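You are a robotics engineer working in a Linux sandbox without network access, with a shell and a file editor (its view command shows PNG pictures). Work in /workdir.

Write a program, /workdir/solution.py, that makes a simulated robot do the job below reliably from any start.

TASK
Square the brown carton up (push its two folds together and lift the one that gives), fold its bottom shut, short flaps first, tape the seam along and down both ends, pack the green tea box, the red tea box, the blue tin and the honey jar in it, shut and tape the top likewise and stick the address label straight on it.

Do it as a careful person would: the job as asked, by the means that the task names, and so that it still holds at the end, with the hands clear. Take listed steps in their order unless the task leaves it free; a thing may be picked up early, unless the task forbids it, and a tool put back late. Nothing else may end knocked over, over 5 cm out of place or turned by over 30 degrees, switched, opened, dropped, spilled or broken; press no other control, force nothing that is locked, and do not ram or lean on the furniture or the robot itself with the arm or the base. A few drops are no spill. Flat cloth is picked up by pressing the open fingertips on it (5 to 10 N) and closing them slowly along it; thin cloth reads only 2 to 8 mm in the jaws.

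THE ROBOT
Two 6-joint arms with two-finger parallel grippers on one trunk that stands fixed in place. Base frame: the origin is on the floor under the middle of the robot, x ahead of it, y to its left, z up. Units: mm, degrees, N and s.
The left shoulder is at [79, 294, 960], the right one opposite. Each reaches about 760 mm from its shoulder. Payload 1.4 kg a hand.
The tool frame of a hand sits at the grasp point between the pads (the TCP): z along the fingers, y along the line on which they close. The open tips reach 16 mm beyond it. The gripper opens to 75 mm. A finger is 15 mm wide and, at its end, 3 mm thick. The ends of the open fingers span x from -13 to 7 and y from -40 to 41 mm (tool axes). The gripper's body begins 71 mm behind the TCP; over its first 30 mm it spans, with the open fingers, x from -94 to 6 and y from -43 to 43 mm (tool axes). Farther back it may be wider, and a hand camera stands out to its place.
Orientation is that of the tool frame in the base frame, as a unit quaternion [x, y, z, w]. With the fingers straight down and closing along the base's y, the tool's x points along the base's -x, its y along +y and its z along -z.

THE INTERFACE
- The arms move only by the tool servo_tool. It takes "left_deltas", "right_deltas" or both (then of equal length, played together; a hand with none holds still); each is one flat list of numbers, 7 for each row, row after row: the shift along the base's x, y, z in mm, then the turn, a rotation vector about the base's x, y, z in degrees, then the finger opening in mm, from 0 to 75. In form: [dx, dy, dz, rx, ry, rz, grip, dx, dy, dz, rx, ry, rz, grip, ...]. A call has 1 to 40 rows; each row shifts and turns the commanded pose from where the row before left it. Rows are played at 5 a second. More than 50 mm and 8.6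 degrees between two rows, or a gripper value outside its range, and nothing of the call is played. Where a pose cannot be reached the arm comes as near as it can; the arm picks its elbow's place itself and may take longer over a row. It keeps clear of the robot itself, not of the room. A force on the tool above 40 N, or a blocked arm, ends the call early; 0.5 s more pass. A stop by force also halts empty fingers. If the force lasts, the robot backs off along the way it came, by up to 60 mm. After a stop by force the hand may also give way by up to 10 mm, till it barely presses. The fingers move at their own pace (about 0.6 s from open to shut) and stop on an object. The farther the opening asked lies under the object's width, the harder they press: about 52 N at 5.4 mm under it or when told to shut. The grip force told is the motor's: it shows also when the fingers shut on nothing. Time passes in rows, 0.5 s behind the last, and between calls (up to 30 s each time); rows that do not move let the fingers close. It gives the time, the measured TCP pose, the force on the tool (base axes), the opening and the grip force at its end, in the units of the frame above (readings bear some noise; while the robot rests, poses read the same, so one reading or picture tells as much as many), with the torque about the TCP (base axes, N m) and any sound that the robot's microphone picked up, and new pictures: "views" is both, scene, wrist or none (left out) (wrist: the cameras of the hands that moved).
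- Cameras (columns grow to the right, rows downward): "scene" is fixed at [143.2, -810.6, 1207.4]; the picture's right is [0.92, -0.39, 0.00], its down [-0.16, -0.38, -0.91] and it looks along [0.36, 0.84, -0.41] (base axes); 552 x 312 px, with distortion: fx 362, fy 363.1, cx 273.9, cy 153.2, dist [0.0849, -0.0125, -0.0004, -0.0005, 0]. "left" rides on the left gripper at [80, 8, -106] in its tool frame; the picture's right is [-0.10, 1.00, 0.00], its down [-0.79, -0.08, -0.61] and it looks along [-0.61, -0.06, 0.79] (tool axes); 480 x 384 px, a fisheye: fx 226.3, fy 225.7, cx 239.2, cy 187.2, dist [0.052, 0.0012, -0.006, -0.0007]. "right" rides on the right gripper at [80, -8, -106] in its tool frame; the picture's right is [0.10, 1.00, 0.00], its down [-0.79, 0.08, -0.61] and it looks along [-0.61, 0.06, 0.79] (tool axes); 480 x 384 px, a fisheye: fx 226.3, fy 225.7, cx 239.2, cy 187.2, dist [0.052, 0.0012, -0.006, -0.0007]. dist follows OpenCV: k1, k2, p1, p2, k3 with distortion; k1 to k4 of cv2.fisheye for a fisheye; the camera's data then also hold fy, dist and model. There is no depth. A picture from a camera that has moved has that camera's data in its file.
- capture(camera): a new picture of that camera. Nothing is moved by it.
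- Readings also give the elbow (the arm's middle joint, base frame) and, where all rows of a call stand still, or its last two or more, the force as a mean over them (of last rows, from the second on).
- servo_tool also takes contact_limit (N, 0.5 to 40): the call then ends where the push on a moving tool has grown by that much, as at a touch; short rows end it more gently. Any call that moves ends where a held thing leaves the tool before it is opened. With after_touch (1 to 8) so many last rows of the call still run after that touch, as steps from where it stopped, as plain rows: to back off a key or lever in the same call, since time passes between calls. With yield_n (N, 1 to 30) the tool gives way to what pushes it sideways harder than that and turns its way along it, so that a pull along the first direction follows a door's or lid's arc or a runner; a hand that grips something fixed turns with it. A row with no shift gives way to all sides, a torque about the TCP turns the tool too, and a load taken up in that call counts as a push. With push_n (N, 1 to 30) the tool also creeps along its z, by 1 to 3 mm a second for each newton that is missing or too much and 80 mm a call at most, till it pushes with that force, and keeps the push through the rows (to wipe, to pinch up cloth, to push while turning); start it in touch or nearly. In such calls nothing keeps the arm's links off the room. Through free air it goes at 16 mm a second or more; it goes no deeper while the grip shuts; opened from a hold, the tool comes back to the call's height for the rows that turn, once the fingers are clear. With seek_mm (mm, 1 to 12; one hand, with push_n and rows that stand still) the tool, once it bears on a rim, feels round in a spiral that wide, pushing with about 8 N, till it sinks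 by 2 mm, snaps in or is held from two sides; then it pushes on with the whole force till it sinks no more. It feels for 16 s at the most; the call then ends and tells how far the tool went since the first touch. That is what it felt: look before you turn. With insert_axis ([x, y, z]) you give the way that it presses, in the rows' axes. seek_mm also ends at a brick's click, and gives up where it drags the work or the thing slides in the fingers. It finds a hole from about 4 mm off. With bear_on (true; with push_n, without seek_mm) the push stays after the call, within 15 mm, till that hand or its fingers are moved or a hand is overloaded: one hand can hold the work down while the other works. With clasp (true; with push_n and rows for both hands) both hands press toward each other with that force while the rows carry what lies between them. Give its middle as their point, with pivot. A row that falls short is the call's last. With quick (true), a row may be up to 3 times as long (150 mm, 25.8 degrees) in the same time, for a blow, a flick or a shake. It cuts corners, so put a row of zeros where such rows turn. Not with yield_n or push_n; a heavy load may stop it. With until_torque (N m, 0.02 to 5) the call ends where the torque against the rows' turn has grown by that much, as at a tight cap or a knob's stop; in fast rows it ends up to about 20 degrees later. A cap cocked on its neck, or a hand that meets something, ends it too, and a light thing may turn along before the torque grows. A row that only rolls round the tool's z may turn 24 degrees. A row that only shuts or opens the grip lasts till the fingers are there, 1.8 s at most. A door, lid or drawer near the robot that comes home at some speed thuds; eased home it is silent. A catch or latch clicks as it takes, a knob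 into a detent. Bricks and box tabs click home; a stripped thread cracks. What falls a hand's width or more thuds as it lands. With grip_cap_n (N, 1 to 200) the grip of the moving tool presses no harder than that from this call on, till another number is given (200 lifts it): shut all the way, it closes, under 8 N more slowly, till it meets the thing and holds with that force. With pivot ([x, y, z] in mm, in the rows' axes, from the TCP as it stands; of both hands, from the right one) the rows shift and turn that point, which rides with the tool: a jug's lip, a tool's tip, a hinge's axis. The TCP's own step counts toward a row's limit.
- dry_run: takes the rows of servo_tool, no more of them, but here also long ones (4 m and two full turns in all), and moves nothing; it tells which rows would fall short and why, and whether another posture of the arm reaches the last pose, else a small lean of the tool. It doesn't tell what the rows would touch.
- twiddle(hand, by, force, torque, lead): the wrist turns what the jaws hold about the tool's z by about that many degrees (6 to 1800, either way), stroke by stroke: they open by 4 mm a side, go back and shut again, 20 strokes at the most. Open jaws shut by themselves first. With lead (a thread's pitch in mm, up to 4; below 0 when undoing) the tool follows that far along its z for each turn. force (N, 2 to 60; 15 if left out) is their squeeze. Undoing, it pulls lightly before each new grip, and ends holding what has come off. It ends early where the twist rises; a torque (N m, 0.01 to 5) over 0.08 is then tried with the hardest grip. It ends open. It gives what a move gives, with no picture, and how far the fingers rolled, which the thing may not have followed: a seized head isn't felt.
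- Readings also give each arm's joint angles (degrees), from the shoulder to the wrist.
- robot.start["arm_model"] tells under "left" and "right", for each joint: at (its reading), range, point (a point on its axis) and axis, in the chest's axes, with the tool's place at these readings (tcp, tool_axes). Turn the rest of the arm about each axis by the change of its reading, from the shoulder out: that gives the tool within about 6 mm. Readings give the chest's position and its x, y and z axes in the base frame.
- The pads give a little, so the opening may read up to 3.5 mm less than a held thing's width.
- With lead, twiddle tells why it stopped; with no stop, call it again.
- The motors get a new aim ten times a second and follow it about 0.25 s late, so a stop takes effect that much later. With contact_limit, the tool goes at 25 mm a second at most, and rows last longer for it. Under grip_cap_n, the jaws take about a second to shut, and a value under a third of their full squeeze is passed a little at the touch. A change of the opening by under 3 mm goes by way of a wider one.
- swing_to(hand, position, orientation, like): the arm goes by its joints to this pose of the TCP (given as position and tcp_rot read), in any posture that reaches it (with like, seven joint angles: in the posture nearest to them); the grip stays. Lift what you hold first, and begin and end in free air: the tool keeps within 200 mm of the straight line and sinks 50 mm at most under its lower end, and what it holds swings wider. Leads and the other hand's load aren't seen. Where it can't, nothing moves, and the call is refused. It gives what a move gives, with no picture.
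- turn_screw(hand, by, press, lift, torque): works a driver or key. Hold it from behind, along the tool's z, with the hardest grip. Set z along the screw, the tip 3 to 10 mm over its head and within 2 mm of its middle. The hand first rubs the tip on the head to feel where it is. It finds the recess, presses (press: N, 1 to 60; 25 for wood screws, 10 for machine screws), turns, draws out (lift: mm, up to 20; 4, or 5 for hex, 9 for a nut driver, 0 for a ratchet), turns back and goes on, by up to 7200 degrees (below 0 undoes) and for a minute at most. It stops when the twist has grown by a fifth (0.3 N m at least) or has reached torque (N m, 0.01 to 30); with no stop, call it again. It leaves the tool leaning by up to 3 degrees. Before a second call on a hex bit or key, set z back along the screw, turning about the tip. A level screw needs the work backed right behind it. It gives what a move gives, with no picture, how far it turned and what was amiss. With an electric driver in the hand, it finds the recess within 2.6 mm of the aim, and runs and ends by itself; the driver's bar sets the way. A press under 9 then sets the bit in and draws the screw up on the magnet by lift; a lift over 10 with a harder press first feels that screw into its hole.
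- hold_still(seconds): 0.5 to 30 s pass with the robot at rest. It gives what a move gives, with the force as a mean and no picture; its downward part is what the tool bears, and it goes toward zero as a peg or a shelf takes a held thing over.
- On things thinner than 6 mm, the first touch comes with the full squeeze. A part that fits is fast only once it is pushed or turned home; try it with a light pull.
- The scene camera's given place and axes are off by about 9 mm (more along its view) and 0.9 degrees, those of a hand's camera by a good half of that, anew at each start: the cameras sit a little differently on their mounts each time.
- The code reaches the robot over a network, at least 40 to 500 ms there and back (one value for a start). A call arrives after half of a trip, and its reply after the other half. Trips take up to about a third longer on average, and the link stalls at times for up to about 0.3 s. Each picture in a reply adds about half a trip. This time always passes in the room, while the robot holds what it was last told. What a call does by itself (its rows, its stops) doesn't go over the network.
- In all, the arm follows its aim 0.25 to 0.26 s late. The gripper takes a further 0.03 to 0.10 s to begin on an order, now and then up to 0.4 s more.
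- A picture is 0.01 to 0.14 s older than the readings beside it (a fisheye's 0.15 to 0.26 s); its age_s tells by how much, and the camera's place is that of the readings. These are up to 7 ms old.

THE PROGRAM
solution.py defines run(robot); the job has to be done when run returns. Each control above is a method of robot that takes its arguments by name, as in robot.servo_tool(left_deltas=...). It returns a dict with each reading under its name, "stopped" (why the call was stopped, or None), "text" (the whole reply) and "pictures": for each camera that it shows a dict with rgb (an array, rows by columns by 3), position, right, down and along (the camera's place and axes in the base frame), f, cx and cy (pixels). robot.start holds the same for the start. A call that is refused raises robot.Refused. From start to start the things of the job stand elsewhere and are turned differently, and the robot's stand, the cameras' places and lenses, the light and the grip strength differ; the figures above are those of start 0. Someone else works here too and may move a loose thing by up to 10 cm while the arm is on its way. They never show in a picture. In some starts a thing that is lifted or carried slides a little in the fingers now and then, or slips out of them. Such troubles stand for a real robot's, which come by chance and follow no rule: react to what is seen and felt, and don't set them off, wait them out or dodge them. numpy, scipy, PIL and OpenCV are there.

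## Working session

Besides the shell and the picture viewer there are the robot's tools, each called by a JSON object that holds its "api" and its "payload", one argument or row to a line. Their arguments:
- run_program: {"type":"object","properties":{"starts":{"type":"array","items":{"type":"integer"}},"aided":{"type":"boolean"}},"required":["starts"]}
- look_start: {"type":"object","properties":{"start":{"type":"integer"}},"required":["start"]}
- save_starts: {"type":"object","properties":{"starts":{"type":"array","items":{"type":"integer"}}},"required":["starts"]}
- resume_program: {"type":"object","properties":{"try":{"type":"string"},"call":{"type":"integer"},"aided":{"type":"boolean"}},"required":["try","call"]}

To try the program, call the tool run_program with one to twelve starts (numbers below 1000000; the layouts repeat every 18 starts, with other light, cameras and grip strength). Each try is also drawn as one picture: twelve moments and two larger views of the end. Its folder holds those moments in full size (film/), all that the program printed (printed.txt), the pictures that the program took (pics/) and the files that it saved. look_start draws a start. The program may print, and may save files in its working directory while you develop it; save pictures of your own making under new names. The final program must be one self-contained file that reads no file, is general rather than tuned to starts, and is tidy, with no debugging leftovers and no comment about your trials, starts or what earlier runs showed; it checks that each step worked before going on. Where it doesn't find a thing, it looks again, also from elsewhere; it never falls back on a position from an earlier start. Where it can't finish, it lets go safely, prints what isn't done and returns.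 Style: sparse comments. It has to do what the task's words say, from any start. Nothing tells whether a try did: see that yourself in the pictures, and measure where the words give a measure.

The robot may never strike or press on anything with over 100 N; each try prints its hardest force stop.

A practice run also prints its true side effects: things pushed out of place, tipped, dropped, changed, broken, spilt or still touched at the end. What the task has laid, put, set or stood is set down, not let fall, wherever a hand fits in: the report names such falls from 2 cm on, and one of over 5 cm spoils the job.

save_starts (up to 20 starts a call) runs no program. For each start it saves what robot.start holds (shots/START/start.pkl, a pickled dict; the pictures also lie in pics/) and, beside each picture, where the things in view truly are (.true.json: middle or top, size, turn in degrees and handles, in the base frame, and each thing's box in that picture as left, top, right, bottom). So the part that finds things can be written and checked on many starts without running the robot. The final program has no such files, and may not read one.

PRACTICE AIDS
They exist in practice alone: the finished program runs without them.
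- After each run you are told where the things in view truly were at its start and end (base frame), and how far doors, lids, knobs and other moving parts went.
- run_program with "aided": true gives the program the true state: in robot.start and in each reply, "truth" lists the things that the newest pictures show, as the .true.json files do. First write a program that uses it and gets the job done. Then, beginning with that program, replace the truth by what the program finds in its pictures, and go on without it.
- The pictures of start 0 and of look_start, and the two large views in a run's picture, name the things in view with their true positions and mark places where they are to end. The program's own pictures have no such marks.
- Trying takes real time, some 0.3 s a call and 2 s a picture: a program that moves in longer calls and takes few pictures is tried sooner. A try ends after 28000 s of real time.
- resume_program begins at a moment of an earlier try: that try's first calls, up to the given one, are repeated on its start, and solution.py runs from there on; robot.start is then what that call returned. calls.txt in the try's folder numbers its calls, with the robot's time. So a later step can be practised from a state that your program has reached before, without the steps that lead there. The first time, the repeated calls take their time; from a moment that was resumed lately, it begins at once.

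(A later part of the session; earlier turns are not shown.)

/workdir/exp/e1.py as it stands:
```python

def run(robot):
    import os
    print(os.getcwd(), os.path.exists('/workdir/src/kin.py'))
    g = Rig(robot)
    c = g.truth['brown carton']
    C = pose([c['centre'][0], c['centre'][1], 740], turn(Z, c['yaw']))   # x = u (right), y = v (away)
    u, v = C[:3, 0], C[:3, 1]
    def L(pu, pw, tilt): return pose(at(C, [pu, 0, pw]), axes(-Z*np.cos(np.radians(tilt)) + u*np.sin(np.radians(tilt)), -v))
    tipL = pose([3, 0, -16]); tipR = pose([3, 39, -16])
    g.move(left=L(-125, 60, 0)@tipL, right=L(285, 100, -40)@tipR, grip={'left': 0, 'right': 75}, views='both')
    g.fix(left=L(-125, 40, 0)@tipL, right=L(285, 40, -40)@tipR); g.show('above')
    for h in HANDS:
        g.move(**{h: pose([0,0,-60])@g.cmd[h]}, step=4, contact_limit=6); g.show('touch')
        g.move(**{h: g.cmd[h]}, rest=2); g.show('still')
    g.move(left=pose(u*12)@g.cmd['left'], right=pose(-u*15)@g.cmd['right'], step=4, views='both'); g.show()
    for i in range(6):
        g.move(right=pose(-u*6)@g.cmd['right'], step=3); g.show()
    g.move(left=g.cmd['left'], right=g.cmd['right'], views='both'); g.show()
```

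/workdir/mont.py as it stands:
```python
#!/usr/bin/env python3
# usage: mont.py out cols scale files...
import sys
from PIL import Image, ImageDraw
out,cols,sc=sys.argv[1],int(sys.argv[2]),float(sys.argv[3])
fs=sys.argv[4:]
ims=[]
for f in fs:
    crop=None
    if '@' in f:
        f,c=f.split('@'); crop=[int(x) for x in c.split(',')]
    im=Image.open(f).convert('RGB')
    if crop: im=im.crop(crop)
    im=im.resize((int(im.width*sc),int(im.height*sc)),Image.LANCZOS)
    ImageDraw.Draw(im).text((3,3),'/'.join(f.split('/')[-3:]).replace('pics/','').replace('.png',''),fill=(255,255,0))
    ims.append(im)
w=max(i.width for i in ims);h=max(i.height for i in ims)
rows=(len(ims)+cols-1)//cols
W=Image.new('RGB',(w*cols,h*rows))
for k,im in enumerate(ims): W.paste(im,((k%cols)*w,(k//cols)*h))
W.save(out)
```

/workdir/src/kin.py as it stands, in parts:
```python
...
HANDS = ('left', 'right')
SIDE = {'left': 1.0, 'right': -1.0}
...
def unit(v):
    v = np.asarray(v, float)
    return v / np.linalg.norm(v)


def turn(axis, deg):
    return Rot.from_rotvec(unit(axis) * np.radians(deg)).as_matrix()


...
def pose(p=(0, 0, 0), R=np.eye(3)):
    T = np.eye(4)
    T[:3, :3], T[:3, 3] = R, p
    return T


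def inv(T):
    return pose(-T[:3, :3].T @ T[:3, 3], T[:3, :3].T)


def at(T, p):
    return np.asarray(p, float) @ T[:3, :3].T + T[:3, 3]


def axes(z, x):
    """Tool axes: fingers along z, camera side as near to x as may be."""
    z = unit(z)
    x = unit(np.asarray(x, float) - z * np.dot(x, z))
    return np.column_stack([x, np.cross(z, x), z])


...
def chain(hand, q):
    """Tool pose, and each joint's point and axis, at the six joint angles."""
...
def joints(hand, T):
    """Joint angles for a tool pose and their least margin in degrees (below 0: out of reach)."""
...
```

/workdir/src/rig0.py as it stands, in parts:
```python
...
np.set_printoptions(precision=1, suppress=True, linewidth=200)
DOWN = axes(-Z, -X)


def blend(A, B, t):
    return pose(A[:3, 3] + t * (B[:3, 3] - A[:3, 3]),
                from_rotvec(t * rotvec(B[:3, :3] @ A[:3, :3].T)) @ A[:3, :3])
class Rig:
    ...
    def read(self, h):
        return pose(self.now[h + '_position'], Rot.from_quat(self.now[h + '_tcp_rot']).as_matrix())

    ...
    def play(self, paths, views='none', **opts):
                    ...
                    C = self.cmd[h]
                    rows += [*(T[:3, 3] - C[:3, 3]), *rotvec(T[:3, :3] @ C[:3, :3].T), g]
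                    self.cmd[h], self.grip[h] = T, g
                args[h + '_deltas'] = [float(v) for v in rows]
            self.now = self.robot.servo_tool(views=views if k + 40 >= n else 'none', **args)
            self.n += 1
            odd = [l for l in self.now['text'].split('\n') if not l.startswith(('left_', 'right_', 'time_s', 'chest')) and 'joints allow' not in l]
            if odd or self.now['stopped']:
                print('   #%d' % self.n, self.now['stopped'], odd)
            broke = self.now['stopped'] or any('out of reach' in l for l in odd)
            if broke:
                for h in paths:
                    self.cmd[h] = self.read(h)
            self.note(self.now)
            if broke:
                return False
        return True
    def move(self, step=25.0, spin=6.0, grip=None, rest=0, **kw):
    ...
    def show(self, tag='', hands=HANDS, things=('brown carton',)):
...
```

{"api": "run_program", "payload": {
  "starts": [17],
  "aided": true
}}

```text
start 17: the program ran to its end; ended at 32 s after 15 calls; force stops 0; side effects: none; picture: runs/004_start17/film.png
truly, at the start (base frame, mm): brown carton middle [445.0, -169.0, 742.0], turned -72.0 degrees; green tea box middle [330.0, 68.0, 760.0], turned -24.0 degrees; brown carton inside top [402.0, -183.0, 818.0], turned -72.0 degrees; red tea box middle [362.0, 312.0, 760.0], turned -134.0 degrees; blue tin middle [437.0, 87.0, 760.0], turned -20.0 degrees; honey jar middle [574.0, 79.0, 760.0], turned 72.0 degrees; address label middle [549.0, 242.0, 815.0], turned -113.0 degrees; brown carton left bottom flap middle [353.0, -162.0, 748.0], turned to 0.0 degrees (shut 90.0, open 0.0); brown carton front bottom flap middle [360.0, -197.0, 742.0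], turned to 0.0 degrees (shut 90.0, open 0.0); brown carton left wall middle [434.0, -136.0, 748.0], turned to 2.0 degrees (shut 90.0, open 0.0); brown carton left top flap middle [514.0, -109.0, 748.0], turned to 0.0 degrees (shut 90.0, open 0.0); brown carton front top flap middle [529.0, -141.0, 742.0], turned to 0.0 degrees (shut 90.0, open 0.0); brown carton back bottom flap middle [408.0, -339.0, 751.0], turned to 0.0 degrees (shut 90.0, open 0.0); brown carton back wall middle [492.0, -311.0, 751.0], turned to 178.0 degrees (shut 90.0, open 0.0); brown carton right bottom flap middle [422.0, -371.0, 744.0], turned to -0.0 degrees (shut 90.0, open 0.0); brown carton right wall middle [503.0, -345.0, 744.0], turned to 2.0 degrees (shut 90.0, open 0.0)
truly, at the end (base frame, mm): brown carton middle [445.0, -169.0, 742.0], turned -72.0 degrees; green tea box middle [330.0, 68.0, 760.0], turned -24.0 degrees; brown carton inside top [402.0, -183.0, 818.0], turned -72.0 degrees; red tea box middle [362.0, 312.0, 760.0], turned -134.0 degrees; blue tin middle [437.0, 87.0, 760.0], turned -20.0 degrees; honey jar middle [574.0, 79.0, 760.0], turned 72.0 degrees; address label middle [549.0, 242.0, 815.0], turned -113.0 degrees; brown carton back wall middle [492.0, -311.0, 751.0], turned to 178.0 degrees (shut 90.0, open 0.0); brown carton back bottom flap middle [408.0, -339.0, 751.0], turned to 0.0 degrees (shut 90.0, open 0.0); brown carton right wall middle [503.0, -345.0, 744.0], turned to 2.0 degrees (shut 90.0, open 0.0); brown carton right bottom flap middle [422.0, -371.0, 744.0], turned to -0.0 degrees (shut 90.0, open 0.0); brown carton front bottom flap middle [360.0, -197.0, 742.0], turned to 0.0 degrees (shut 90.0, open 0.0); brown carton back top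 flap middle [576.0, -283.0, 751.0], turned to 0.0 degrees (shut 90.0, open 0.0); brown carton left wall middle [434.0, -136.0, 748.0], turned to 2.0 degrees (shut 90.0, open 0.0); brown carton left bottom flap middle [353.0, -162.0, 748.0], turned to 0.0 degrees (shut 90.0, open 0.0); brown carton front top flap middle [529.0, -141.0, 742.0], turned to 0.0 degrees (shut 90.0, open 0.0)
truly, parts that move: brown carton left bottom flap turns from 90 (shut) to 0 (open) degrees: 0 at the start, 0 to 0 on the way, 0 at the end; brown carton front bottom flap turns from 90 (shut) to 0 (open) degrees: 0 at the start, 0 to 0 on the way, 0 at the end; brown carton left wall turns from 90 (shut) to 0 (open) degrees: 2 at the start, 2 to 2 on the way, 2 at the end; brown carton left top flap turns from 90 (shut) to 0 (open) degrees: 0 at the start, 0 to 0 on the way, 0 at the end; brown carton front top flap turns from 90 (shut) to 0 (open) degrees: 0 at the start, 0 to 0 on the way, 0 at the end; brown carton back bottom flap turns from 90 (shut) to 0 (open) degrees: 0 at the start, 0 to 0 on the way, 0 at the end; brown carton back wall turns from 90 (shut) to 0 (open) degrees: 178 at the start, 178 to 178 on the way, 178 at the end; brown carton right bottom flap turns from 90 (shut) to 0 (open) degrees: -0 at the start, -0 to -0 on the way, -0 at the end
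17: joint 4 at its end (1 is at the shoulder); short by 13.0 mm and 1.0 degrees)']
   !! reach right 7 (array([-21.3,  85.2,  13.8, 109.1,  60.2, -46.9]), np.float64(-87.21495565146546))
   #2 None ['right hand out of reach, approached as far as the arm can: row 1 (row 1: joint 4 at its end (1 is at the shoulder); short by 13.0 mm and 2.0 degrees)']
   !! reach right 6 (array([-21.3,  85.2,  13.8, 109.1,  60.2, -46.9]), np.float64(-87.21495565146527))
   #3 None ['right hand out of reach, approached as far as the arm can: row 1 (row 1: joint 4 at its end (1 is at the shoulder); short by 15.0 mm and 2.0 degrees)']
#3 t7 above | l [369 66 856] e[0 0 0] F[-3 3 -0] o0 | r [ 482 -327 888] e[0 0 0] F[-4 1 -2] o75 | ton [445, -169, 742] y-72.0 t0 bw178 lw2 rw2
#4 t11 touch | l [371 64 799] e[ 2 -2 2] F[ 1 -0 1] o0 | r [ 482 -327 888] e[ 0 -0 0] F[-3 2 -3] o75 | ton [445, -169, 742] y-72.0 t0 bw178 lw2 rw2
#5 t13 still | l [371 64 799] e[ 2 -2 2] F[-0 -0 0] o0 | r [ 482 -327 888] e[ 0 -0 0] F[-5 2 -1] o75 | ton [445, -169, 742] y-72.0 t0 bw178 lw2 rw2
#6 t17 touch | l [371 64 799] e[ 2 -2 2] F[ 1 0 -0] o0 | r [ 458 -324 839] e[-24 3 11] F[ 0 -0 0] o75 | ton [445, -169, 742] y-72.0 t0 bw178 lw2 rw2
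#7 t19 still | l [371 64 799] e[ 2 -2 2] F[ 0 -0 0] o0 | r [ 458 -324 839] e[-24 3 11] F[ 0 -0 0] o75 | ton [445, -169, 742] y-72.0 t0 bw178 lw2 rw2
#8 t20 | l [374 53 797] e[ 1 -1 0] F[-3 2 -0] o0 | r [ 451 -311 833] e[-27 2 6] F[ 4 -2 0] o75 | ton [445, -169, 742] y-72.0 t0 bw178 lw2 rw2
#9 t22 | l [375 53 797] e[ 2 -1 0] F[-1 2 1] o0 | r [ 449 -305 833] e[-27 2 5] F[ 2 -0 0] o75 | ton [445, -169, 742] y-72.0 t0 bw178 lw2 rw2
#10 t24 | l [375 53 797] e[ 2 -1 0] F[-2 2 -0] o0 | r [ 447 -299 833] e[-26 2 5] F[ 5 -1 -1] o75 | ton [445, -169, 742] y-72.0 t0 bw178 lw2 rw2
#11 t25 | l [375 53 797] e[ 2 -1 0] F[-0 1 0] o0 | r [ 446 -293 834] e[-26 3 6] F[ 3 -1 -1] o75 | ton [445, -169, 742] y-72.0 t0 bw178 lw2 rw2
#12 t27 | l [375 53 797] e[ 2 -1 0] F[-1 1 -0] o0 | r [ 444 -287 833] e[-26 3 6] F[ 6 -1 -1] o75 | ton [445, -169, 742] y-72.0 t0 bw178 lw2 rw2
#13 t28 | l [375 53 797] e[ 2 -1 0] F[-1 1 0] o0 | r [ 442 -283 834] e[-27 2 6] F[-2 -1 2] o75 | ton [445, -169, 742] y-72.0 t0 bw178 lw2 rw2
#14 t30 | l [375 53 797] e[ 2 -1 0] F[-2 1 -0] o0 | r [ 440 -276 834] e[-26 3 6] F[ 2 -0 -0] o75 | ton [445, -169, 742] y-72.0 t0 bw178 lw2 rw2
#15 t31 | l [375 53 797] e[ 2 -1 0] F[-2 1 0] o0 | r [ 440 -276 834] e[-26 3 6] F[ 3 -0 0] o75 | ton [445, -169, 742] y-72.0 t0 bw178 lw2 rw2
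```

```bash
cd /workdir; head -1 runs/004_start17/printed.txt; cat > src/cam.py <<'EOF'


class View:
    """One picture with its lens; T is the camera's pose in the base frame."""

    def __init__(self, pic, T=None):
        self.rgb = np.asarray(pic['rgb'], np.uint8)
        self.f = np.array([pic['f'], pic.get('fy', pic['f'])], float)
        self.c = np.array([pic['cx'], pic['cy']], float)
        self.k = np.asarray(pic.get('dist', np.zeros(5)), float)
        self.fish = pic.get('model') == 'fisheye'
        R = np.column_stack([pic['right'], pic['down'], pic['along']])
        self.told = pose(pic['position'], Rot.from_matrix(R).as_matrix())
        self.T = self.told if T is None else T

    def project(self, P, T=None):
        p = at(inv(self.T if T is None else T), P)
        k = self.k
        if self.fish:
            r = np.hypot(p[..., 0], p[..., 1]) + 1e-9
            a = np.minimum(np.arctan2(r, p[..., 2]), 1.6)
            d = p[..., :2] * (a * (1 + k[0] * a ** 2 + k[1] * a ** 4 + k[2] * a ** 6 + k[3] * a ** 8) / r)[..., None]
        else:
            n = p[..., :2] / np.maximum(p[..., 2:], 1.0)
            x, y = n[..., 0], n[..., 1]
            r2 = np.minimum(x * x + y * y, 3.0)
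            s = 1 + k[0] * r2 + k[1] * r2 ** 2 + k[4] * r2 ** 3
            d = np.stack([x * s + 2 * k[2] * x * y + k[3] * (r2 + 2 * x * x),
                          y * s + k[2] * (r2 + 2 * y * y) + 2 * k[3] * x * y], -1)
        return d * self.f + self.c

    def rays(self, px):
        px = np.asarray(px, float)
        d = (px - self.c) / self.f
        k = self.k
        rd = np.linalg.norm(d, axis=-1, keepdims=True) + 1e-9
        a = rd.copy()
        for _ in range(8):
            a = rd / (1 + k[0] * a ** 2 + k[1] * a ** 4 + (k[2] * a ** 6 + k[3] * a ** 8 if self.fish else k[4] * a ** 6))
        if not self.fish:
            a = np.arctan(a)
        return np.concatenate([d / rd * np.sin(a), np.cos(a)], -1) @ self.T[:3, :3].T

    def on_plane(self, px, z):
        r, o = self.rays(px), self.T[:3, 3]
        return o + r * ((z - o[2]) / np.minimum(r[..., 2], -1e-3))[..., None]
EOF
cat > lib.py <<'EOF'
import json,pickle,glob
for f in ('kin','cam'): exec(open(f'/workdir/src/{f}.py').read())
np.set_printoptions(precision=1, suppress=True, linewidth=200)
from PIL import Image
def start(i): return pickle.load(open(f'/workdir/shots/{i}/start.pkl','rb'))
def truth(i):
    T={}
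    for c in ['scene','right','left']:
        for t in json.load(open(f'/workdir/shots/{i}/pics/000_{c}.true.json'))['things']: T[t['name']]=t
    return T
def rundir(k): return sorted(glob.glob(f'/workdir/runs/{int(k):03d}_*'))[0]
def log(k):
    out=[]
    with open(rundir(k)+'/log.pkl','rb') as f:
        while True:
            try: out.append(pickle.load(f))
            except EOFError: return out
def ortho(v,z,x0,x1,y0,y1,res=2):
    xs=np.arange(x1,x0,-res); ys=np.arange(y1,y0,-res)
    P=np.stack(list(np.meshgrid(xs,ys,indexing='ij'))+[np.full((len(xs),len(ys)),z)],-1).astype(float)
    m=v.project(P).astype(np.float32)
    return cv2.remap(v.rgb,m[...,0],m[...,1],cv2.INTER_LINEAR)
def tile(ims,cols,out='/workdir/v/a.png'):
    h=max(i.shape[0] for i in ims); w=max(i.shape[1] for i in ims)
    W=np.zeros((h*((len(ims)+cols-1)//cols),w*cols,3),np.uint8)
    for k,i in enumerate(ims):
        if i.ndim==2: i=np.dstack([i]*3)
        W[k//cols*h:k//cols*h+i.shape[0],k%cols*w:k%cols*w+i.shape[1]]=i
    Image.fromarray(W).save(out)
EOF
python3 -c "
from lib import *
ims=[]
for i in range(18):
    v=View(start(i)['pictures']['scene']); o=ortho(v,740,100,1000,-850,500,3.2)
    for x in range(200,1000,200): cv2.line(o,(0,int((1000-x)/3.2)),(999,int((1000-x)/3.2)),(90,90,90))
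    for y in range(-800,500,200): cv2.line(o,(int((500-y)/3.2),0),(int((500-y)/3.2),999),(255,255,0) if y==0 else (90,90,90))
    cv2.putText(o,str(i),(3,15),0,0.5,(255,255,255)); ims.append(o)
tile(ims,4)
def tri(obs):
    A=np.zeros((3,3));b=np.zeros(3)
    for i,px in obs:
        v=View(start(i)['pictures']['scene']); d=v.rays(px); M=np.eye(3)-np.outer(d,d); A+=M;b+=M@v.T[:3,3]
    return np.linalg.solve(A,b)
print('platform corner top',tri([(1,(790-552,206)),(2,(1337-1104,218)),(9,(251,1158-936)),(8,(1291-1104,863-624)),(14,(1346-1104,1479-1248)),(10,(755-552,1133-936))]))
print('platform corner low',tri([(1,(790-552,232)),(2,(1337-1104,260)),(9,(251,1185-936)),(14,(1345-1104,1505-1248)),(10,(755-552,1176-936))]))
"
```

```text
/workdir/runs/004_start17 True
platform corner top [ 162.8 -416.2  856.3]
platform corner low [ 163.3 -416.1  792.7]
```

View /workdir/v/a.png

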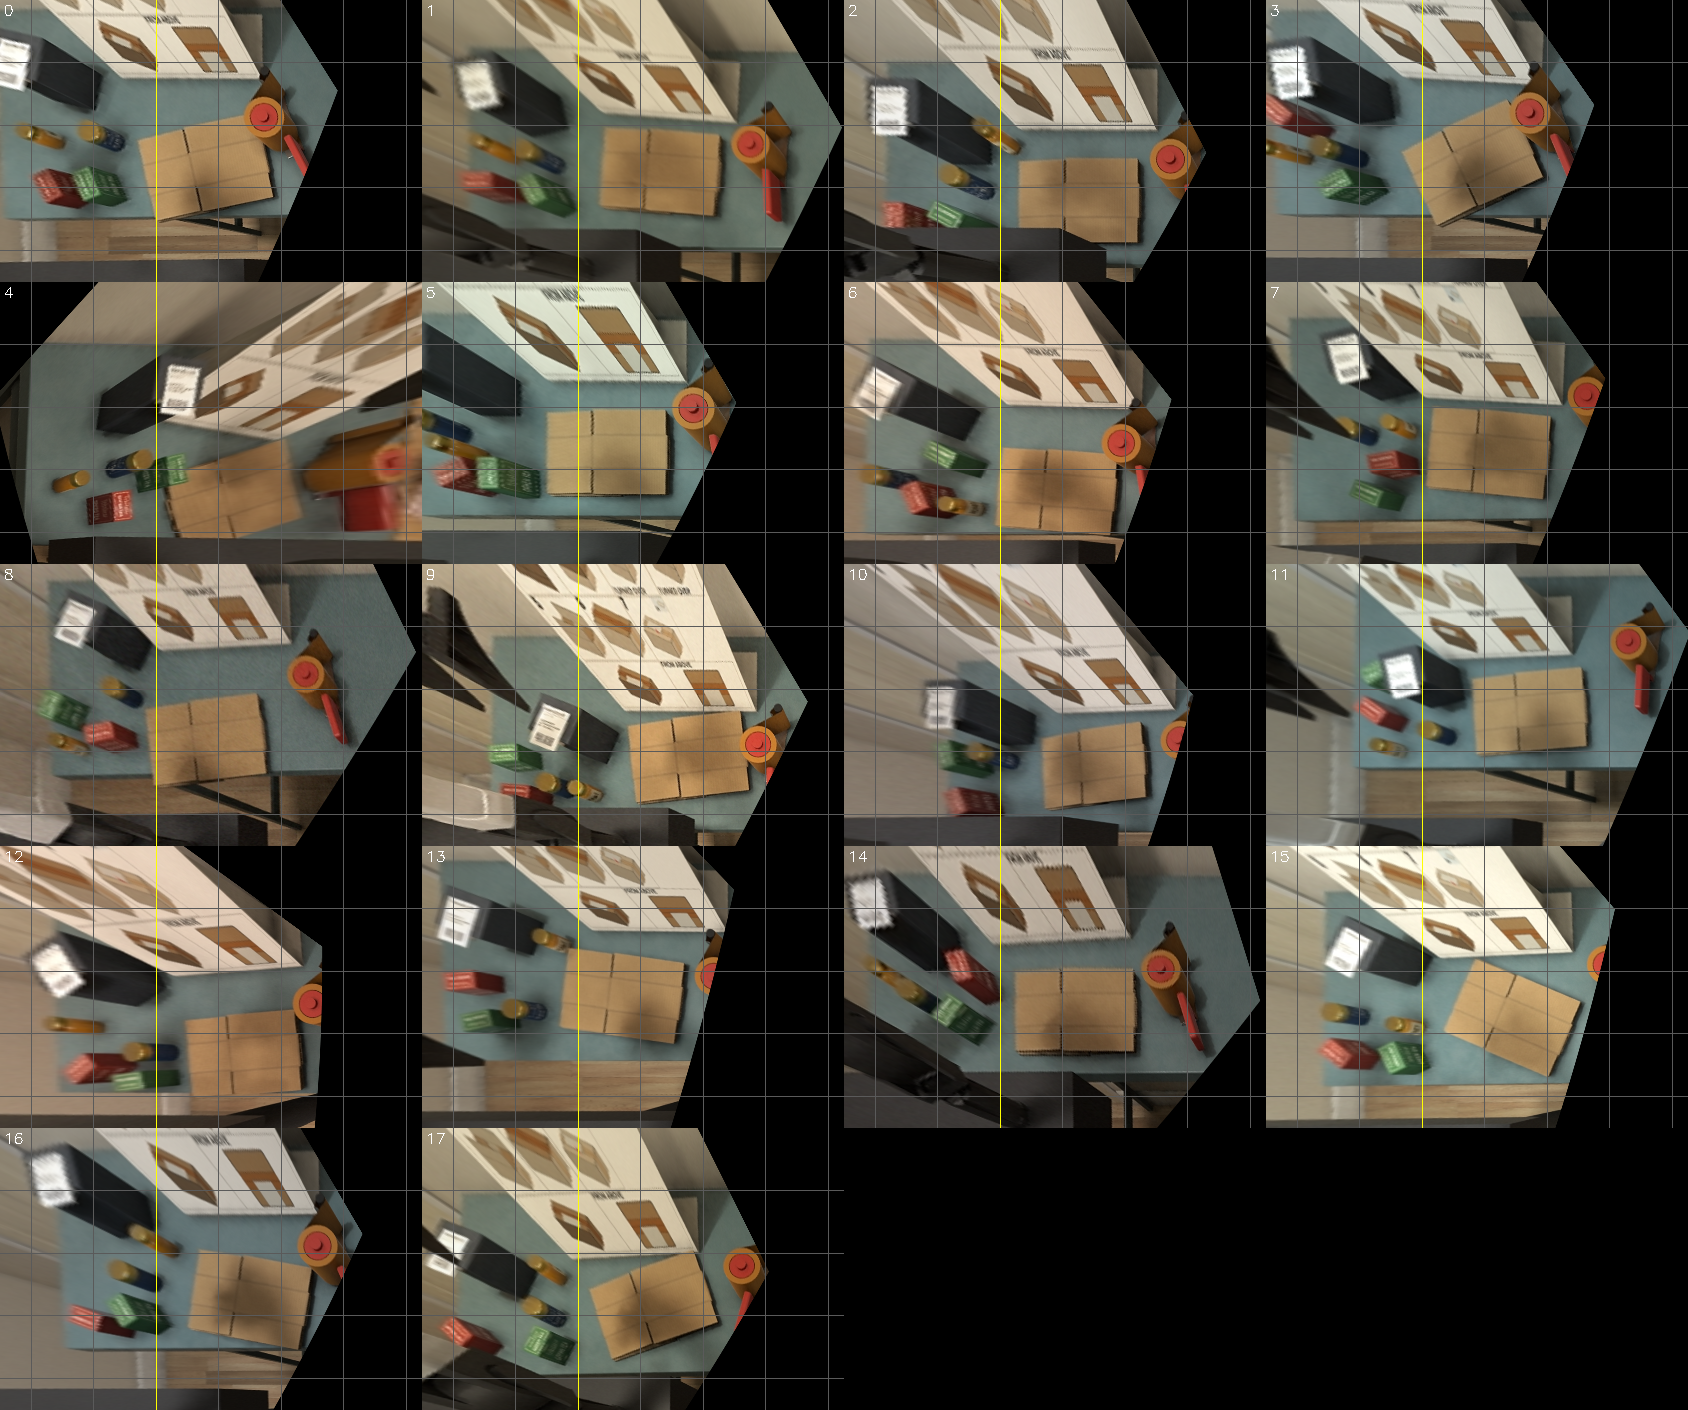

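```bash
cd /workdir; python3 - <<'EOF'
s=open('src/rig0.py').read()
s=s.replace("DOWN = axes(-Z, -X)","""DOWN = axes(-Z, -X)
_print = print
def print(*a):
    with open('out.txt', 'a') as f: _print(*a, file=f)
""")
open('src/rig0.py','w').write(s)
EOF
sed -i 's#src/kin.py src/rig0.py#src/kin.py src/cam.py src/rig0.py#' mk
cat > last <<'EOF'
#!/bin/bash
cd /workdir; d=$(ls -d runs/* | tail -1); echo $d $(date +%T); cat $d/out.txt | cut -c1-260 | tail -${1:-60}
EOF
cat > pv <<'EOF'
#!/bin/bash
# pv cols scale glob... : montage of the last run's pictures
cd /workdir; d=${D:-$(ls -d runs/* | tail -1)}; c=$1; s=$2; shift; shift; fs=""
for p in "$@"; do for f in $d/pics/${p%%@*}.png; do if [[ $p == *@* ]]; then fs="$fs $f@${p##*@}"; else fs="$fs $f"; fi; done; done
./mont.py v/a.png $c $s $fs
EOF
chmod +x last pv; ./mk exp/e1.py
```

```text
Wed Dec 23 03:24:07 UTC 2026
```

{"api": "run_program", "payload": {
  "starts": [10],
  "aided": true
}}

```text
start 10: the program ran to its end; ended at 25 s after 15 calls; force stops 0; side effects: parcel right is still touched; parcel left is still touched; picture: runs/005_start10/film.png
truly, at the start (base frame, mm): brown carton middle [362.0, -166.0, 742.0], turned -84.0 degrees; green tea box middle [391.0, 185.0, 760.0], turned -161.0 degrees; brown carton inside top [318.0, -170.0, 818.0], turned -84.0 degrees; red tea box middle [238.0, 136.0, 760.0], turned 26.0 degrees; blue tin middle [400.0, 80.0, 760.0], turned 10.0 degrees; honey jar middle [506.0, 158.0, 760.0], turned -4.0 degrees; address label middle [484.0, 60.0, 815.0], turned -90.0 degrees; brown carton left bottom flap middle [274.0, -140.0, 748.0], turned to 0.0 degrees (shut 90.0, open 0.0); brown carton left wall middle [359.0, -131.0, 748.0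], turned to 2.0 degrees (shut 90.0, open 0.0); brown carton front bottom flap middle [274.0, -175.0, 742.0], turned to 0.0 degrees (shut 90.0, open 0.0); label feeder middle [510.0, 60.0, 777.0], turned -90.0 degrees; brown carton left top flap middle [443.0, -122.0, 748.0], turned to 0.0 degrees (shut 90.0, open 0.0); brown carton front top flap middle [451.0, -156.0, 742.0], turned to 0.0 degrees (shut 90.0, open 0.0); brown carton back bottom flap middle [290.0, -324.0, 751.0], turned to 0.0 degrees (shut 90.0, open 0.0); brown carton back wall middle [378.0, -315.0, 751.0], turned to 178.0 degrees (shut 90.0, open 0.0); brown carton right bottom flap middle [298.0, -359.0, 744.0], turned to -0.0 degrees (shut 90.0, open 0.0)
truly, at the end (base frame, mm): brown carton middle [361.0, -153.0, 742.0], turned -84.0 degrees; green tea box middle [391.0, 185.0, 760.0], turned -161.0 degrees; brown carton inside top [316.0, -158.0, 819.0], turned -84.0 degrees; red tea box middle [238.0, 136.0, 760.0], turned 26.0 degrees; blue tin middle [400.0, 80.0, 760.0], turned 10.0 degrees; honey jar middle [506.0, 158.0, 760.0], turned -4.0 degrees; address label middle [484.0, 60.0, 815.0], turned -90.0 degrees; brown carton right wall middle [381.0, -337.0, 744.0], turned to 2.0 degrees (shut 90.0, open 0.0); brown carton left wall middle [357.0, -118.0, 748.0], turned to 2.0 degrees (shut 90.0, open 0.0); brown carton back wall middle [377.0, -302.0, 751.0], turned to 178.0 degrees (shut 90.0, open 0.0); brown carton right bottom flap middle [297.0, -347.0, 744.0], turned to -0.0 degrees (shut 90.0, open 0.0); brown carton right top flap middle [466.0, -328.0, 744.0], turned to -0.0 degrees (shut 90.0, open 0.0); brown carton left top flap middle [441.0, -109.0, 748.0], turned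 to 0.0 degrees (shut 90.0, open 0.0); brown carton left bottom flap middle [272.0, -128.0, 748.0], turned to 0.0 degrees (shut 90.0, open 0.0); brown carton back bottom flap middle [289.0, -312.0, 751.0], turned to 0.0 degrees (shut 90.0, open 0.0); brown carton back top flap middle [466.0, -292.0, 751.0], turned to 0.0 degrees (shut 90.0, open 0.0)
truly, parts that move: brown carton left bottom flap turns from 90 (shut) to 0 (open) degrees: 0 at the start, 0 to 0 on the way, 0 at the end; brown carton left wall turns from 90 (shut) to 0 (open) degrees: 2 at the start, 2 to 2 on the way, 2 at the end; brown carton front bottom flap turns from 90 (shut) to 0 (open) degrees: 0 at the start, 0 to 0 on the way, 0 at the end; brown carton left top flap turns from 90 (shut) to 0 (open) degrees: 0 at the start, 0 to 0 on the way, 0 at the end; brown carton front top flap turns from 90 (shut) to 0 (open) degrees: 0 at the start, 0 to 0 on the way, 0 at the end; brown carton back bottom flap turns from 90 (shut) to 0 (open) degrees: 0 at the start, 0 to 0 on the way, 0 at the end; brown carton back wall turns from 90 (shut) to 0 (open) degrees: 178 at the start, 178 to 178 on the way, 178 at the end; brown carton right bottom flap turns from 90 (shut) to 0 (open) degrees: -0 at the start, -0 to -0 on the way, -0 at the end
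```

```bash
cd /workdir; ./last; ./pv 3 1 '01[4-9]*'
```

```text
runs/005_start10 03:25:22
/workdir/runs/005_start10 True
   !! reach right 15 (array([-31.3,  53.5,  60.8,  92.6,  59.2, -44.8]), np.float64(-4.586641471817586))
   #1 None ['right hand out of reach, approached as far as the arm can: row 16 (row 16: joint 4 at its end (1 is at the shoulder); short by 14.0 mm and 2.0 degrees)']
#3 t6 above | l [345 -41 794] e[ 0 -0 -0] F[ 0 -1 1] o0 | r [ 389 -431 818] e[3 1 2] F[ 4 -2 -0] o75 | ton [362, -166, 742] y-84.0 t0 bw178 lw2 rw2
   #4 stopped in row 12 (left hand): the force on the tool changed by as much as was asked; the commanded pose now lies on the row's line, as far along as the tool got ["stopped in row 12 (left hand): the force on the tool changed by as much as was asked; the 
#4 t9 touch | l [344 -42 759] e[0 0 0] F[0 1 0] o0 | r [ 389 -431 818] e[3 1 2] F[ 0 -0 -1] o75 | ton [362, -166, 742] y-84.0 t0 bw178 lw2 rw2
#5 t10 still | l [344 -41 760] e[-1 1 1] F[-1 2 0] o0 | r [ 389 -431 818] e[3 1 2] F[ 0 -0 -0] o75 | ton [362, -166, 742] y-84.0 t0 bw178 lw2 rw2
   #6 stopped in row 14 (right hand): the force on the tool changed by as much as was asked; the commanded pose now lies on the row's line, as far along as the tool got ["stopped in row 14 (right hand): the force on the tool changed by as much as was asked; th
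#6 t14 touch | l [344 -42 760] e[-0 0 1] F[1 0 1] o0 | r [ 389 -431 780] e[0 0 0] F[ 1 -1 -0] o75 | ton [362, -166, 742] y-84.0 t0 bw178 lw2 rw2
#7 t15 still | l [344 -42 760] e[-0 1 1] F[-1 1 1] o0 | r [ 389 -431 780] e[0 0 0] F[ 0 -1 0] o75 | ton [362, -166, 742] y-84.0 t0 bw178 lw2 rw2
#8 t17 | l [346 -53 762] e[-0 1 3] F[-5 6 -0] o0 | r [ 388 -419 780] e[ 1 -3 -0] F[ 4 -4 -0] o75 | ton [362, -166, 742] y-84.0 t0 bw178 lw2 rw2
#9 t18 | l [346 -53 762] e[0 1 3] F[-1 1 0] o0 | r [ 386 -414 780] e[-0 -4 -0] F[ 1 -2 1] o75 | ton [362, -166, 742] y-84.0 t0 bw178 lw2 rw2
#10 t19 | l [346 -53 762] e[0 1 3] F[-2 2 0] o0 | r [ 386 -408 780] e[ 0 -4 -0] F[ 2 -1 -0] o75 | ton [362, -166, 742] y-84.0 t0 bw178 lw2 rw2
#11 t20 | l [346 -53 762] e[0 1 3] F[-1 1 0] o0 | r [ 386 -402 780] e[ 1 -4 -0] F[ 1 -2 1] o75 | ton [362, -166, 742] y-84.0 t0 bw178 lw2 rw2
#12 t21 | l [346 -53 762] e[0 1 3] F[-1 2 0] o0 | r [ 385 -397 780] e[ 1 -5 -0] F[ 4 -5 -1] o75 | ton [362, -163, 742] y-84.0 t0 bw178 lw2 rw2
#13 t22 | l [346 -53 762] e[0 1 3] F[-2 1 0] o0 | r [ 385 -392 780] e[ 1 -6 -1] F[ 1 -4 1] o75 | ton [362, -158, 742] y-84.0 t0 bw178 lw2 rw2
#14 t23 | l [345 -52 762] e[-0 2 3] F[-1 2 1] o0 | r [ 384 -387 780] e[ 1 -7 -1] F[ 1 -3 2] o75 | ton [361, -153, 742] y-84.0 t0 bw178 lw2 rw2
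#15 t24 | l [345 -52 762] e[-0 2 3] F[-1 2 -0] o0 | r [ 384 -387 780] e[ 1 -7 -1] F[ 2 -2 1] o75 | ton [361, -153, 742] y-84.0 t0 bw178 lw2 rw2
```

View /workdir/v/a.png

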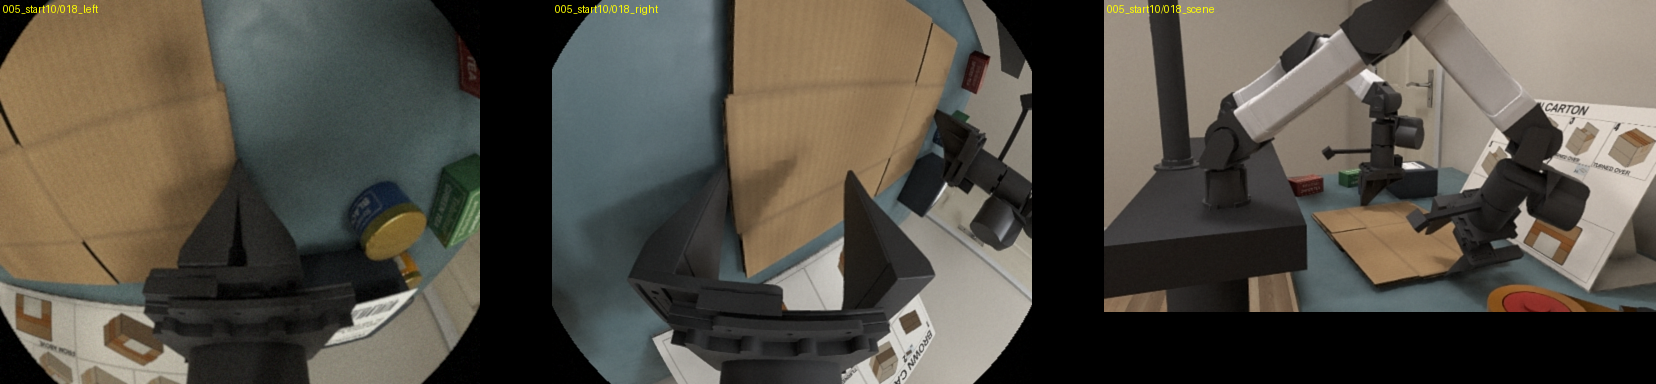

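```bash
cd /workdir; sed -i "s/print('   #%d' % self.n, self.now\['stopped'\], odd)/print('   #%d' % self.n, [o[:150] for o in odd])/" src/rig0.py; cat > exp/e2.py <<'EOF'

def jpath(g, h, T):
    q0, q1 = joints(h, g.cmd[h])[0], joints(h, T)[0]
    n = max(1, int(np.abs(q1 - q0).max() / 12))
    return [chain(h, q0 + (q1 - q0) * (i + 1) / n)[0] for i in range(n)]

def run(robot):
    t0=time.time()
    g = Rig(robot)
    c = g.truth['brown carton']
    C = pose([c['centre'][0], c['centre'][1], 740], turn(Z, c['yaw']))   # x = u (right), y = v (away)
    mid = at(C, [75, 0, 0])
    rng = np.random.default_rng(1)
    park = {h: pose([300, 480 * SIDE[h], 980], DOWN) for h in HANDS}
    g.move(**park)
    for h in HANDS:
        k = 0
        while k < 16:
            q = rng.uniform([-30, -10, 40, -20, 40, -110], [80, 70, 130, 82, 140, 110])
            T = chain(h, q)[0]
            cam = at(T, [80, 0, -106]); d = mid - cam
            look = T[:3, :3] @ unit([-0.15, 0, 1])
            if T[2, 3] < 860 or cam[2] < 930 or T[0, 3] > mid[0] + 120 or T[0,3] < 260 or cam[0] < 200 or np.linalg.norm(d) > 430 or unit(d) @ look < 0.94 or unit(d)[2] > -0.7: continue
            k += 1
            g.move(**{h: jpath(g, h, T)}, step=45, spin=8, rest=2, views='wrist'); g.show('', [h], [])
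        g.move(**{h: jpath(g, h, park[h])}, step=45, spin=8)
    print(time.time()-t0)
EOF
./mk exp/e2.py
```

```text
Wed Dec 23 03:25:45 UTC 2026
```

{"api": "run_program", "payload": {
  "starts": [10,1,14],
  "aided": true
}}

```text
start 10: the program ran to its end; ended at 129 s after 35 calls; force stops 0; side effects: none; picture: runs/006_start10/film.png
truly, at the start (base frame, mm): brown carton middle [362.0, -166.0, 742.0], turned -84.0 degrees; green tea box middle [391.0, 185.0, 760.0], turned -161.0 degrees; brown carton inside top [318.0, -170.0, 818.0], turned -84.0 degrees; red tea box middle [238.0, 136.0, 760.0], turned 26.0 degrees; blue tin middle [400.0, 80.0, 760.0], turned 10.0 degrees; honey jar middle [506.0, 158.0, 760.0], turned -4.0 degrees; address label middle [484.0, 60.0, 815.0], turned -90.0 degrees; brown carton left bottom flap middle [274.0, -140.0, 748.0], turned to 0.0 degrees (shut 90.0, open 0.0); brown carton left wall middle [359.0, -131.0, 748.0], turned to 2.0 degrees (shut 90.0, open 0.0); brown carton front bottom flap middle [274.0, -175.0, 742.0], turned to 0.0 degrees (shut 90.0, open 0.0); label feeder middle [510.0, 60.0, 777.0], turned -90.0 degrees; brown carton left top flap middle [443.0, -122.0, 748.0], turned to 0.0 degrees (shut 90.0, open 0.0); brown carton front top flap middle [451.0, -156.0, 742.0], turned to 0.0 degrees (shut 90.0, open 0.0); brown carton back bottom flap middle [290.0, -324.0, 751.0], turned to 0.0 degrees (shut 90.0, open 0.0); brown carton back wall middle [378.0, -315.0, 751.0], turned to 178.0 degrees (shut 90.0, open 0.0); brown carton right bottom flap middle [298.0, -359.0, 744.0], turned to -0.0 degrees (shut 90.0, open 0.0)
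truly, at the end (base frame, mm): brown carton middle [362.0, -166.0, 742.0], turned -84.0 degrees; green tea box middle [391.0, 185.0, 760.0], turned -161.0 degrees; brown carton inside top [318.0, -170.0, 818.0], turned -84.0 degrees; red tea box middle [238.0, 136.0, 760.0], turned 26.0 degrees; blue tin middle [400.0, 80.0, 760.0], turned 10.0 degrees; honey jar middle [506.0, 158.0, 760.0], turned -4.0 degrees; address label middle [484.0, 60.0, 815.0], turned -90.0 degrees; red tape gun middle [368.0, -616.0, 769.0], turned 10.0 degrees; brown carton right bottom flap middle [298.0, -359.0, 744.0], turned to -0.0 degrees (shut 90.0, open 0.0); brown carton back bottom flap middle [290.0, -324.0, 751.0], turned to 0.0 degrees (shut 90.0, open 0.0); brown carton right wall middle [382.0, -350.0, 744.0], turned to 2.0 degrees (shut 90.0, open 0.0); brown carton back wall middle [378.0, -315.0, 751.0], turned to 178.0 degrees (shut 90.0, open 0.0); brown carton right top flap middle [467.0, -341.0, 744.0], turned to -0.0 degrees (shut 90.0, open 0.0); brown carton back top flap middle [467.0, -305.0, 751.0], turned to 0.0 degrees (shut 90.0, open 0.0); brown carton front bottom flap middle [274.0, -175.0, 742.0], turned to 0.0 degrees (shut 90.0, open 0.0); brown carton left bottom flap middle [274.0, -140.0, 748.0], turned to 0.0 degrees (shut 90.0, open 0.0)
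truly, parts that move: brown carton left bottom flap turns from 90 (shut) to 0 (open) degrees: 0 at the start, 0 to 0 on the way, 0 at the end; brown carton left wall turns from 90 (shut) to 0 (open) degrees: 2 at the start, 2 to 2 on the way, 2 at the end; brown carton front bottom flap turns from 90 (shut) to 0 (open) degrees: 0 at the start, 0 to 0 on the way, 0 at the end; brown carton left top flap turns from 90 (shut) to 0 (open) degrees: 0 at the start, 0 to 0 on the way, 0 at the end; brown carton front top flap turns from 90 (shut) to 0 (open) degrees: 0 at the start, 0 to 0 on the way, 0 at the end; brown carton back bottom flap turns from 90 (shut) to 0 (open) degrees: 0 at the start, 0 to 0 on the way, 0 at the end; brown carton back wall turns from 90 (shut) to 0 (open) degrees: 178 at the start, 178 to 178 on the way, 178 at the end; brown carton right bottom flap turns from 90 (shut) to 0 (open) degrees: -0 at the start, -0 to -0 on the way, -0 at the end

start 1: the program ran to its end; ended at 148 s after 35 calls; force stops 0; side effects: none; picture: runs/006_start1/film.png
truly, at the start (base frame, mm): brown carton middle [440.0, -215.0, 742.0], turned -95.0 degrees; green tea box middle [342.0, 27.0, 760.0], turned -152.0 degrees; brown carton inside top [395.0, -211.0, 818.0], turned -95.0 degrees; red tea box middle [365.0, 185.0, 760.0], turned -87.0 degrees; blue tin middle [459.0, 51.0, 760.0], turned 12.0 degrees; honey jar middle [484.0, 183.0, 760.0], turned 153.0 degrees; address label middle [583.0, 72.0, 815.0], turned -76.0 degrees; brown carton left bottom flap middle [358.0, -173.0, 748.0], turned to 0.0 degrees (shut 90.0, open 0.0); brown carton front bottom flap middle [351.0, -208.0, 742.0], turned to 0.0 degrees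 (shut 90.0, open 0.0); brown carton left wall middle [443.0, -180.0, 748.0], turned to 2.0 degrees (shut 90.0, open 0.0); brown carton back bottom flap middle [339.0, -357.0, 751.0], turned to 0.0 degrees (shut 90.0, open 0.0); brown carton left top flap middle [527.0, -187.0, 748.0], turned to 0.0 degrees (shut 90.0, open 0.0); brown carton back wall middle [428.0, -364.0, 751.0], turned to 178.0 degrees (shut 90.0, open 0.0); brown carton right bottom flap middle [340.0, -393.0, 744.0], turned to -0.0 degrees (shut 90.0, open 0.0); brown carton right wall middle [425.0, -400.0, 744.0], turned to 2.0 degrees (shut 90.0, open 0.0); brown carton back top flap middle [516.0, -372.0, 751.0], turned to 0.0 degrees (shut 90.0, open 0.0)
truly, at the end (base frame, mm): brown carton middle [440.0, -215.0, 742.0], turned -95.0 degrees; green tea box middle [342.0, 27.0, 760.0], turned -152.0 degrees; brown carton inside top [395.0, -211.0, 818.0], turned -95.0 degrees; red tea box middle [365.0, 185.0, 760.0], turned -87.0 degrees; blue tin middle [459.0, 51.0, 760.0], turned 12.0 degrees; honey jar middle [484.0, 183.0, 760.0], turned 153.0 degrees; address label middle [583.0, 72.0, 815.0], turned -76.0 degrees; brown carton right bottom flap middle [340.0, -393.0, 744.0], turned to -0.0 degrees (shut 90.0, open 0.0); brown carton back bottom flap middle [339.0, -357.0, 751.0], turned to 0.0 degrees (shut 90.0, open 0.0); brown carton right wall middle [425.0, -400.0, 744.0], turned to 2.0 degrees (shut 90.0, open 0.0); brown carton back wall middle [428.0, -364.0, 751.0], turned to 178.0 degrees (shut 90.0, open 0.0); red tape gun middle [425.0, -641.0, 769.0], turned 3.0 degrees; brown carton right top flap middle [510.0, -406.0, 744.0], turned to -0.0 degrees (shut 90.0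, open 0.0); brown carton back top flap middle [516.0, -372.0, 751.0], turned to 0.0 degrees (shut 90.0, open 0.0); brown carton front bottom flap middle [351.0, -208.0, 742.0], turned to 0.0 degrees (shut 90.0, open 0.0); brown carton left bottom flap middle [358.0, -173.0, 748.0], turned to 0.0 degrees (shut 90.0, open 0.0)
truly, parts that move: brown carton left bottom flap turns from 90 (shut) to 0 (open) degrees: 0 at the start, 0 to 0 on the way, 0 at the end; brown carton front bottom flap turns from 90 (shut) to 0 (open) degrees: 0 at the start, 0 to 0 on the way, 0 at the end; brown carton left wall turns from 90 (shut) to 0 (open) degrees: 2 at the start, 2 to 2 on the way, 2 at the end; brown carton back bottom flap turns from 90 (shut) to 0 (open) degrees: 0 at the start, 0 to 0 on the way, 0 at the end; brown carton left top flap turns from 90 (shut) to 0 (open) degrees: 0 at the start, 0 to 0 on the way, 0 at the end; brown carton back wall turns from 90 (shut) to 0 (open) degrees: 178 at the start, 178 to 178 on the way, 178 at the end; brown carton right bottom flap turns from 90 (shut) to 0 (open) degrees: -0 at the start, -0 to -0 on the way, -0 at the end; brown carton right wall turns from 90 (shut) to 0 (open) degrees: 2 at the start, 2 to 2 on the way, 2 at the end

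start 14: the program ran to its end; ended at 160 s after 36 calls; force stops 0; side effects: none; picture: runs/006_start14/film.png
truly, at the start (base frame, mm): brown carton middle [484.0, -188.0, 742.0], turned -91.0 degrees; green tea box middle [437.0, 43.0, 760.0], turned 144.0 degrees; brown carton inside top [440.0, -188.0, 818.0], turned -91.0 degrees; red tea box middle [564.0, 10.0, 760.0], turned 17.0 degrees; blue tin middle [498.0, 157.0, 760.0], turned 112.0 degrees; honey jar middle [565.0, 248.0, 760.0], turned 3.0 degrees; address label middle [652.0, 144.0, 815.0], turned -79.0 degrees; brown carton left bottom flap middle [400.0, -152.0, 748.0], turned to 0.0 degrees (shut 90.0, open 0.0); brown carton front bottom flap middle [396.0, -188.0, 742.0], turned to 0.0 degrees (shut 90.0, open 0.0); brown carton left wall middle [485.0, -153.0, 748.0], turned to 2.0 degrees (shut 90.0, open 0.0); brown carton back bottom flap middle [394.0, -337.0, 751.0], turned to 0.0 degrees (shut 90.0, open 0.0); brown carton right bottom flap middle [398.0, -373.0, 744.0], turned to -0.0 degrees (shut 90.0, open 0.0); brown carton back wall middle [483.0, -338.0, 751.0], turned to 178.0 degrees (shut 90.0, open 0.0); brown carton left top flap middle [570.0, -154.0, 748.0], turned to 0.0 degrees (shut 90.0, open 0.0); brown carton front top flap middle [573.0, -189.0, 742.0], turned to 0.0 degrees (shut 90.0, open 0.0); label feeder middle [677.0, 149.0, 777.0], turned -79.0 degrees
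truly, at the end (base frame, mm): green tea box middle [437.0, 43.0, 760.0], turned 144.0 degrees; brown carton inside top [440.0, -188.0, 818.0], turned -91.0 degrees; red tea box middle [564.0, 10.0, 760.0], turned 17.0 degrees; blue tin middle [498.0, 157.0, 760.0], turned 112.0 degrees; honey jar middle [565.0, 248.0, 760.0], turned 3.0 degrees; address label middle [652.0, 144.0, 815.0], turned -79.0 degrees; brown carton right bottom flap middle [398.0, -373.0, 744.0], turned to -0.0 degrees (shut 90.0, open 0.0); brown carton back bottom flap middle [394.0, -337.0, 751.0], turned to 0.0 degrees (shut 90.0, open 0.0); brown carton right wall middle [483.0, -374.0, 744.0], turned to 2.0 degrees (shut 90.0, open 0.0); brown carton back wall middle [483.0, -338.0, 751.0], turned to 178.0 degrees (shut 90.0, open 0.0); red tape gun middle [495.0, -593.0, 769.0], turned 16.0 degrees; brown carton right top flap middle [567.0, -374.0, 744.0], turned to -0.0 degrees (shut 90.0, open 0.0); brown carton back top flap middle [572.0, -339.0, 751.0], turned to 0.0 degrees (shut 90.0, open 0.0); brown carton front bottom flap middle [396.0, -188.0, 742.0], turned to 0.0 degrees (shut 90.0, open 0.0); brown carton left bottom flap middle [400.0, -152.0, 748.0], turned to 0.0 degrees (shut 90.0, open 0.0); brown carton left wall middle [485.0, -153.0, 748.0], turned to 2.0 degrees (shut 90.0, open 0.0)
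truly, parts that move: brown carton left bottom flap turns from 90 (shut) to 0 (open) degrees: 0 at the start, 0 to 0 on the way, 0 at the end; brown carton front bottom flap turns from 90 (shut) to 0 (open) degrees: 0 at the start, 0 to 0 on the way, 0 at the end; brown carton left wall turns from 90 (shut) to 0 (open) degrees: 2 at the start, 2 to 2 on the way, 2 at the end; brown carton back bottom flap turns from 90 (shut) to 0 (open) degrees: 0 at the start, 0 to 0 on the way, 0 at the end; brown carton right bottom flap turns from 90 (shut) to 0 (open) degrees: -0 at the start, -0 to -0 on the way, -0 at the end; brown carton back wall turns from 90 (shut) to 0 (open) degrees: 178 at the start, 178 to 178 on the way, 178 at the end; brown carton left top flap turns from 90 (shut) to 0 (open) degrees: 0 at the start, 0 to 0 on the way, 0 at the end; brown carton front top flap turns from 90 (shut) to 0 (open) degrees: 0 at the start, 0 to 0 on the way, 0 at the end
```

```bash
cd /workdir; ./last 8; tail -n1 runs/00[678]*/out.txt
```

```text
runs/006_start14 03:28:55
#29 t133 | r [ 453 -229 961] e[-1 2 1] F[0 0 0] o75
#30 t135 | r [ 402 -214 867] e[ 0 -1 2] F[1 1 0] o75
#31 t138 | r [ 307 -106 969] e[ 1 0 -1] F[0 1 1] o75
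#32 t144 | r [ 450 -323 882] e[-1 2 2] F[-1 0 1] o75
#33 t146 | r [ 425 -241 949] e[-1 -1 0] F[ 2 1 -0] o75
#34 t150 | r [ 477 -305 1052] e[-1 -1 0] F[-1 -0 -1] o75
#35 t156 | r [ 370 -376 930] e[ 1 -1 2] F[1 0 1] o75
149.08251118659973
==> runs/006_start1/out.txt <==
142.272691488266

==> runs/006_start10/out.txt <==
129.2701554298401

==> runs/006_start14/out.txt <==
149.08251118659973
```

```bash
cd /workdir; python3 - <<'EOF'
s=open('lib.py').read()
s=s.replace("def rundir(k): return sorted(glob.glob(f'/workdir/runs/{int(k):03d}_*'))[0]","""def rundir(k):
    if k==-1: return sorted(glob.glob('/workdir/runs/*'))[-1]
    if isinstance(k,tuple): return sorted(glob.glob(f'/workdir/runs/{k[0]:03d}_*start{k[1]}'))[0]
    return sorted(glob.glob(f'/workdir/runs/{int(k):03d}_*'))[0]""")
s+='''
def flat_truth(T):
    T={k.replace('brown carton ',''):v for k,v in T.items()}
    M={'brown carton':(0,0),'left wall':(-35,0),'back wall':(149.9,0),'right wall':(185.2,0),'left bottom flap':(-35,-84.9),'left top flap':(-35,84.9),'right bottom flap':(185.2,-84.9),'right top flap':(185.2,84.9),'front bottom flap':(0,-88.8),'front top flap':(0,88.8),'back bottom flap':(149.9,-88.8),'back top flap':(149.9,88.8)}
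    a=np.array([complex(*M[k]) for k in M if k in T]); b=np.array([complex(*T[k]['centre'][:2]) for k in M if k in T])
    r=np.vdot(a-a.mean(),b-b.mean()); r/=abs(r); o=b.mean()-r*a.mean()
    return pose([o.real,o.imag,740],turn(Z,np.degrees(np.angle(r))))
'''
open('lib.py','w').write(s)
EOF
python3 -c "
from lib import *
L=log((6,10)); C=flat_truth(truth(10))
ims=[]
P=at(C,[[-110,-122,8],[40,-122,12],[40,-127,12],[260,-127,12],[260,127,12],[40,127,12],[40,122,12],[-110,122,8]])
for e in L[2:35:3]:
  for h,p in e['pictures'].items():
    v=View(p); im=v.rgb.copy()
    for x in v.project(P): cv2.circle(im,tuple(int(a) for a in x),3,(255,0,255))
    ims.append(im)
tile(ims,4)
"
```

```text
(no output)
```

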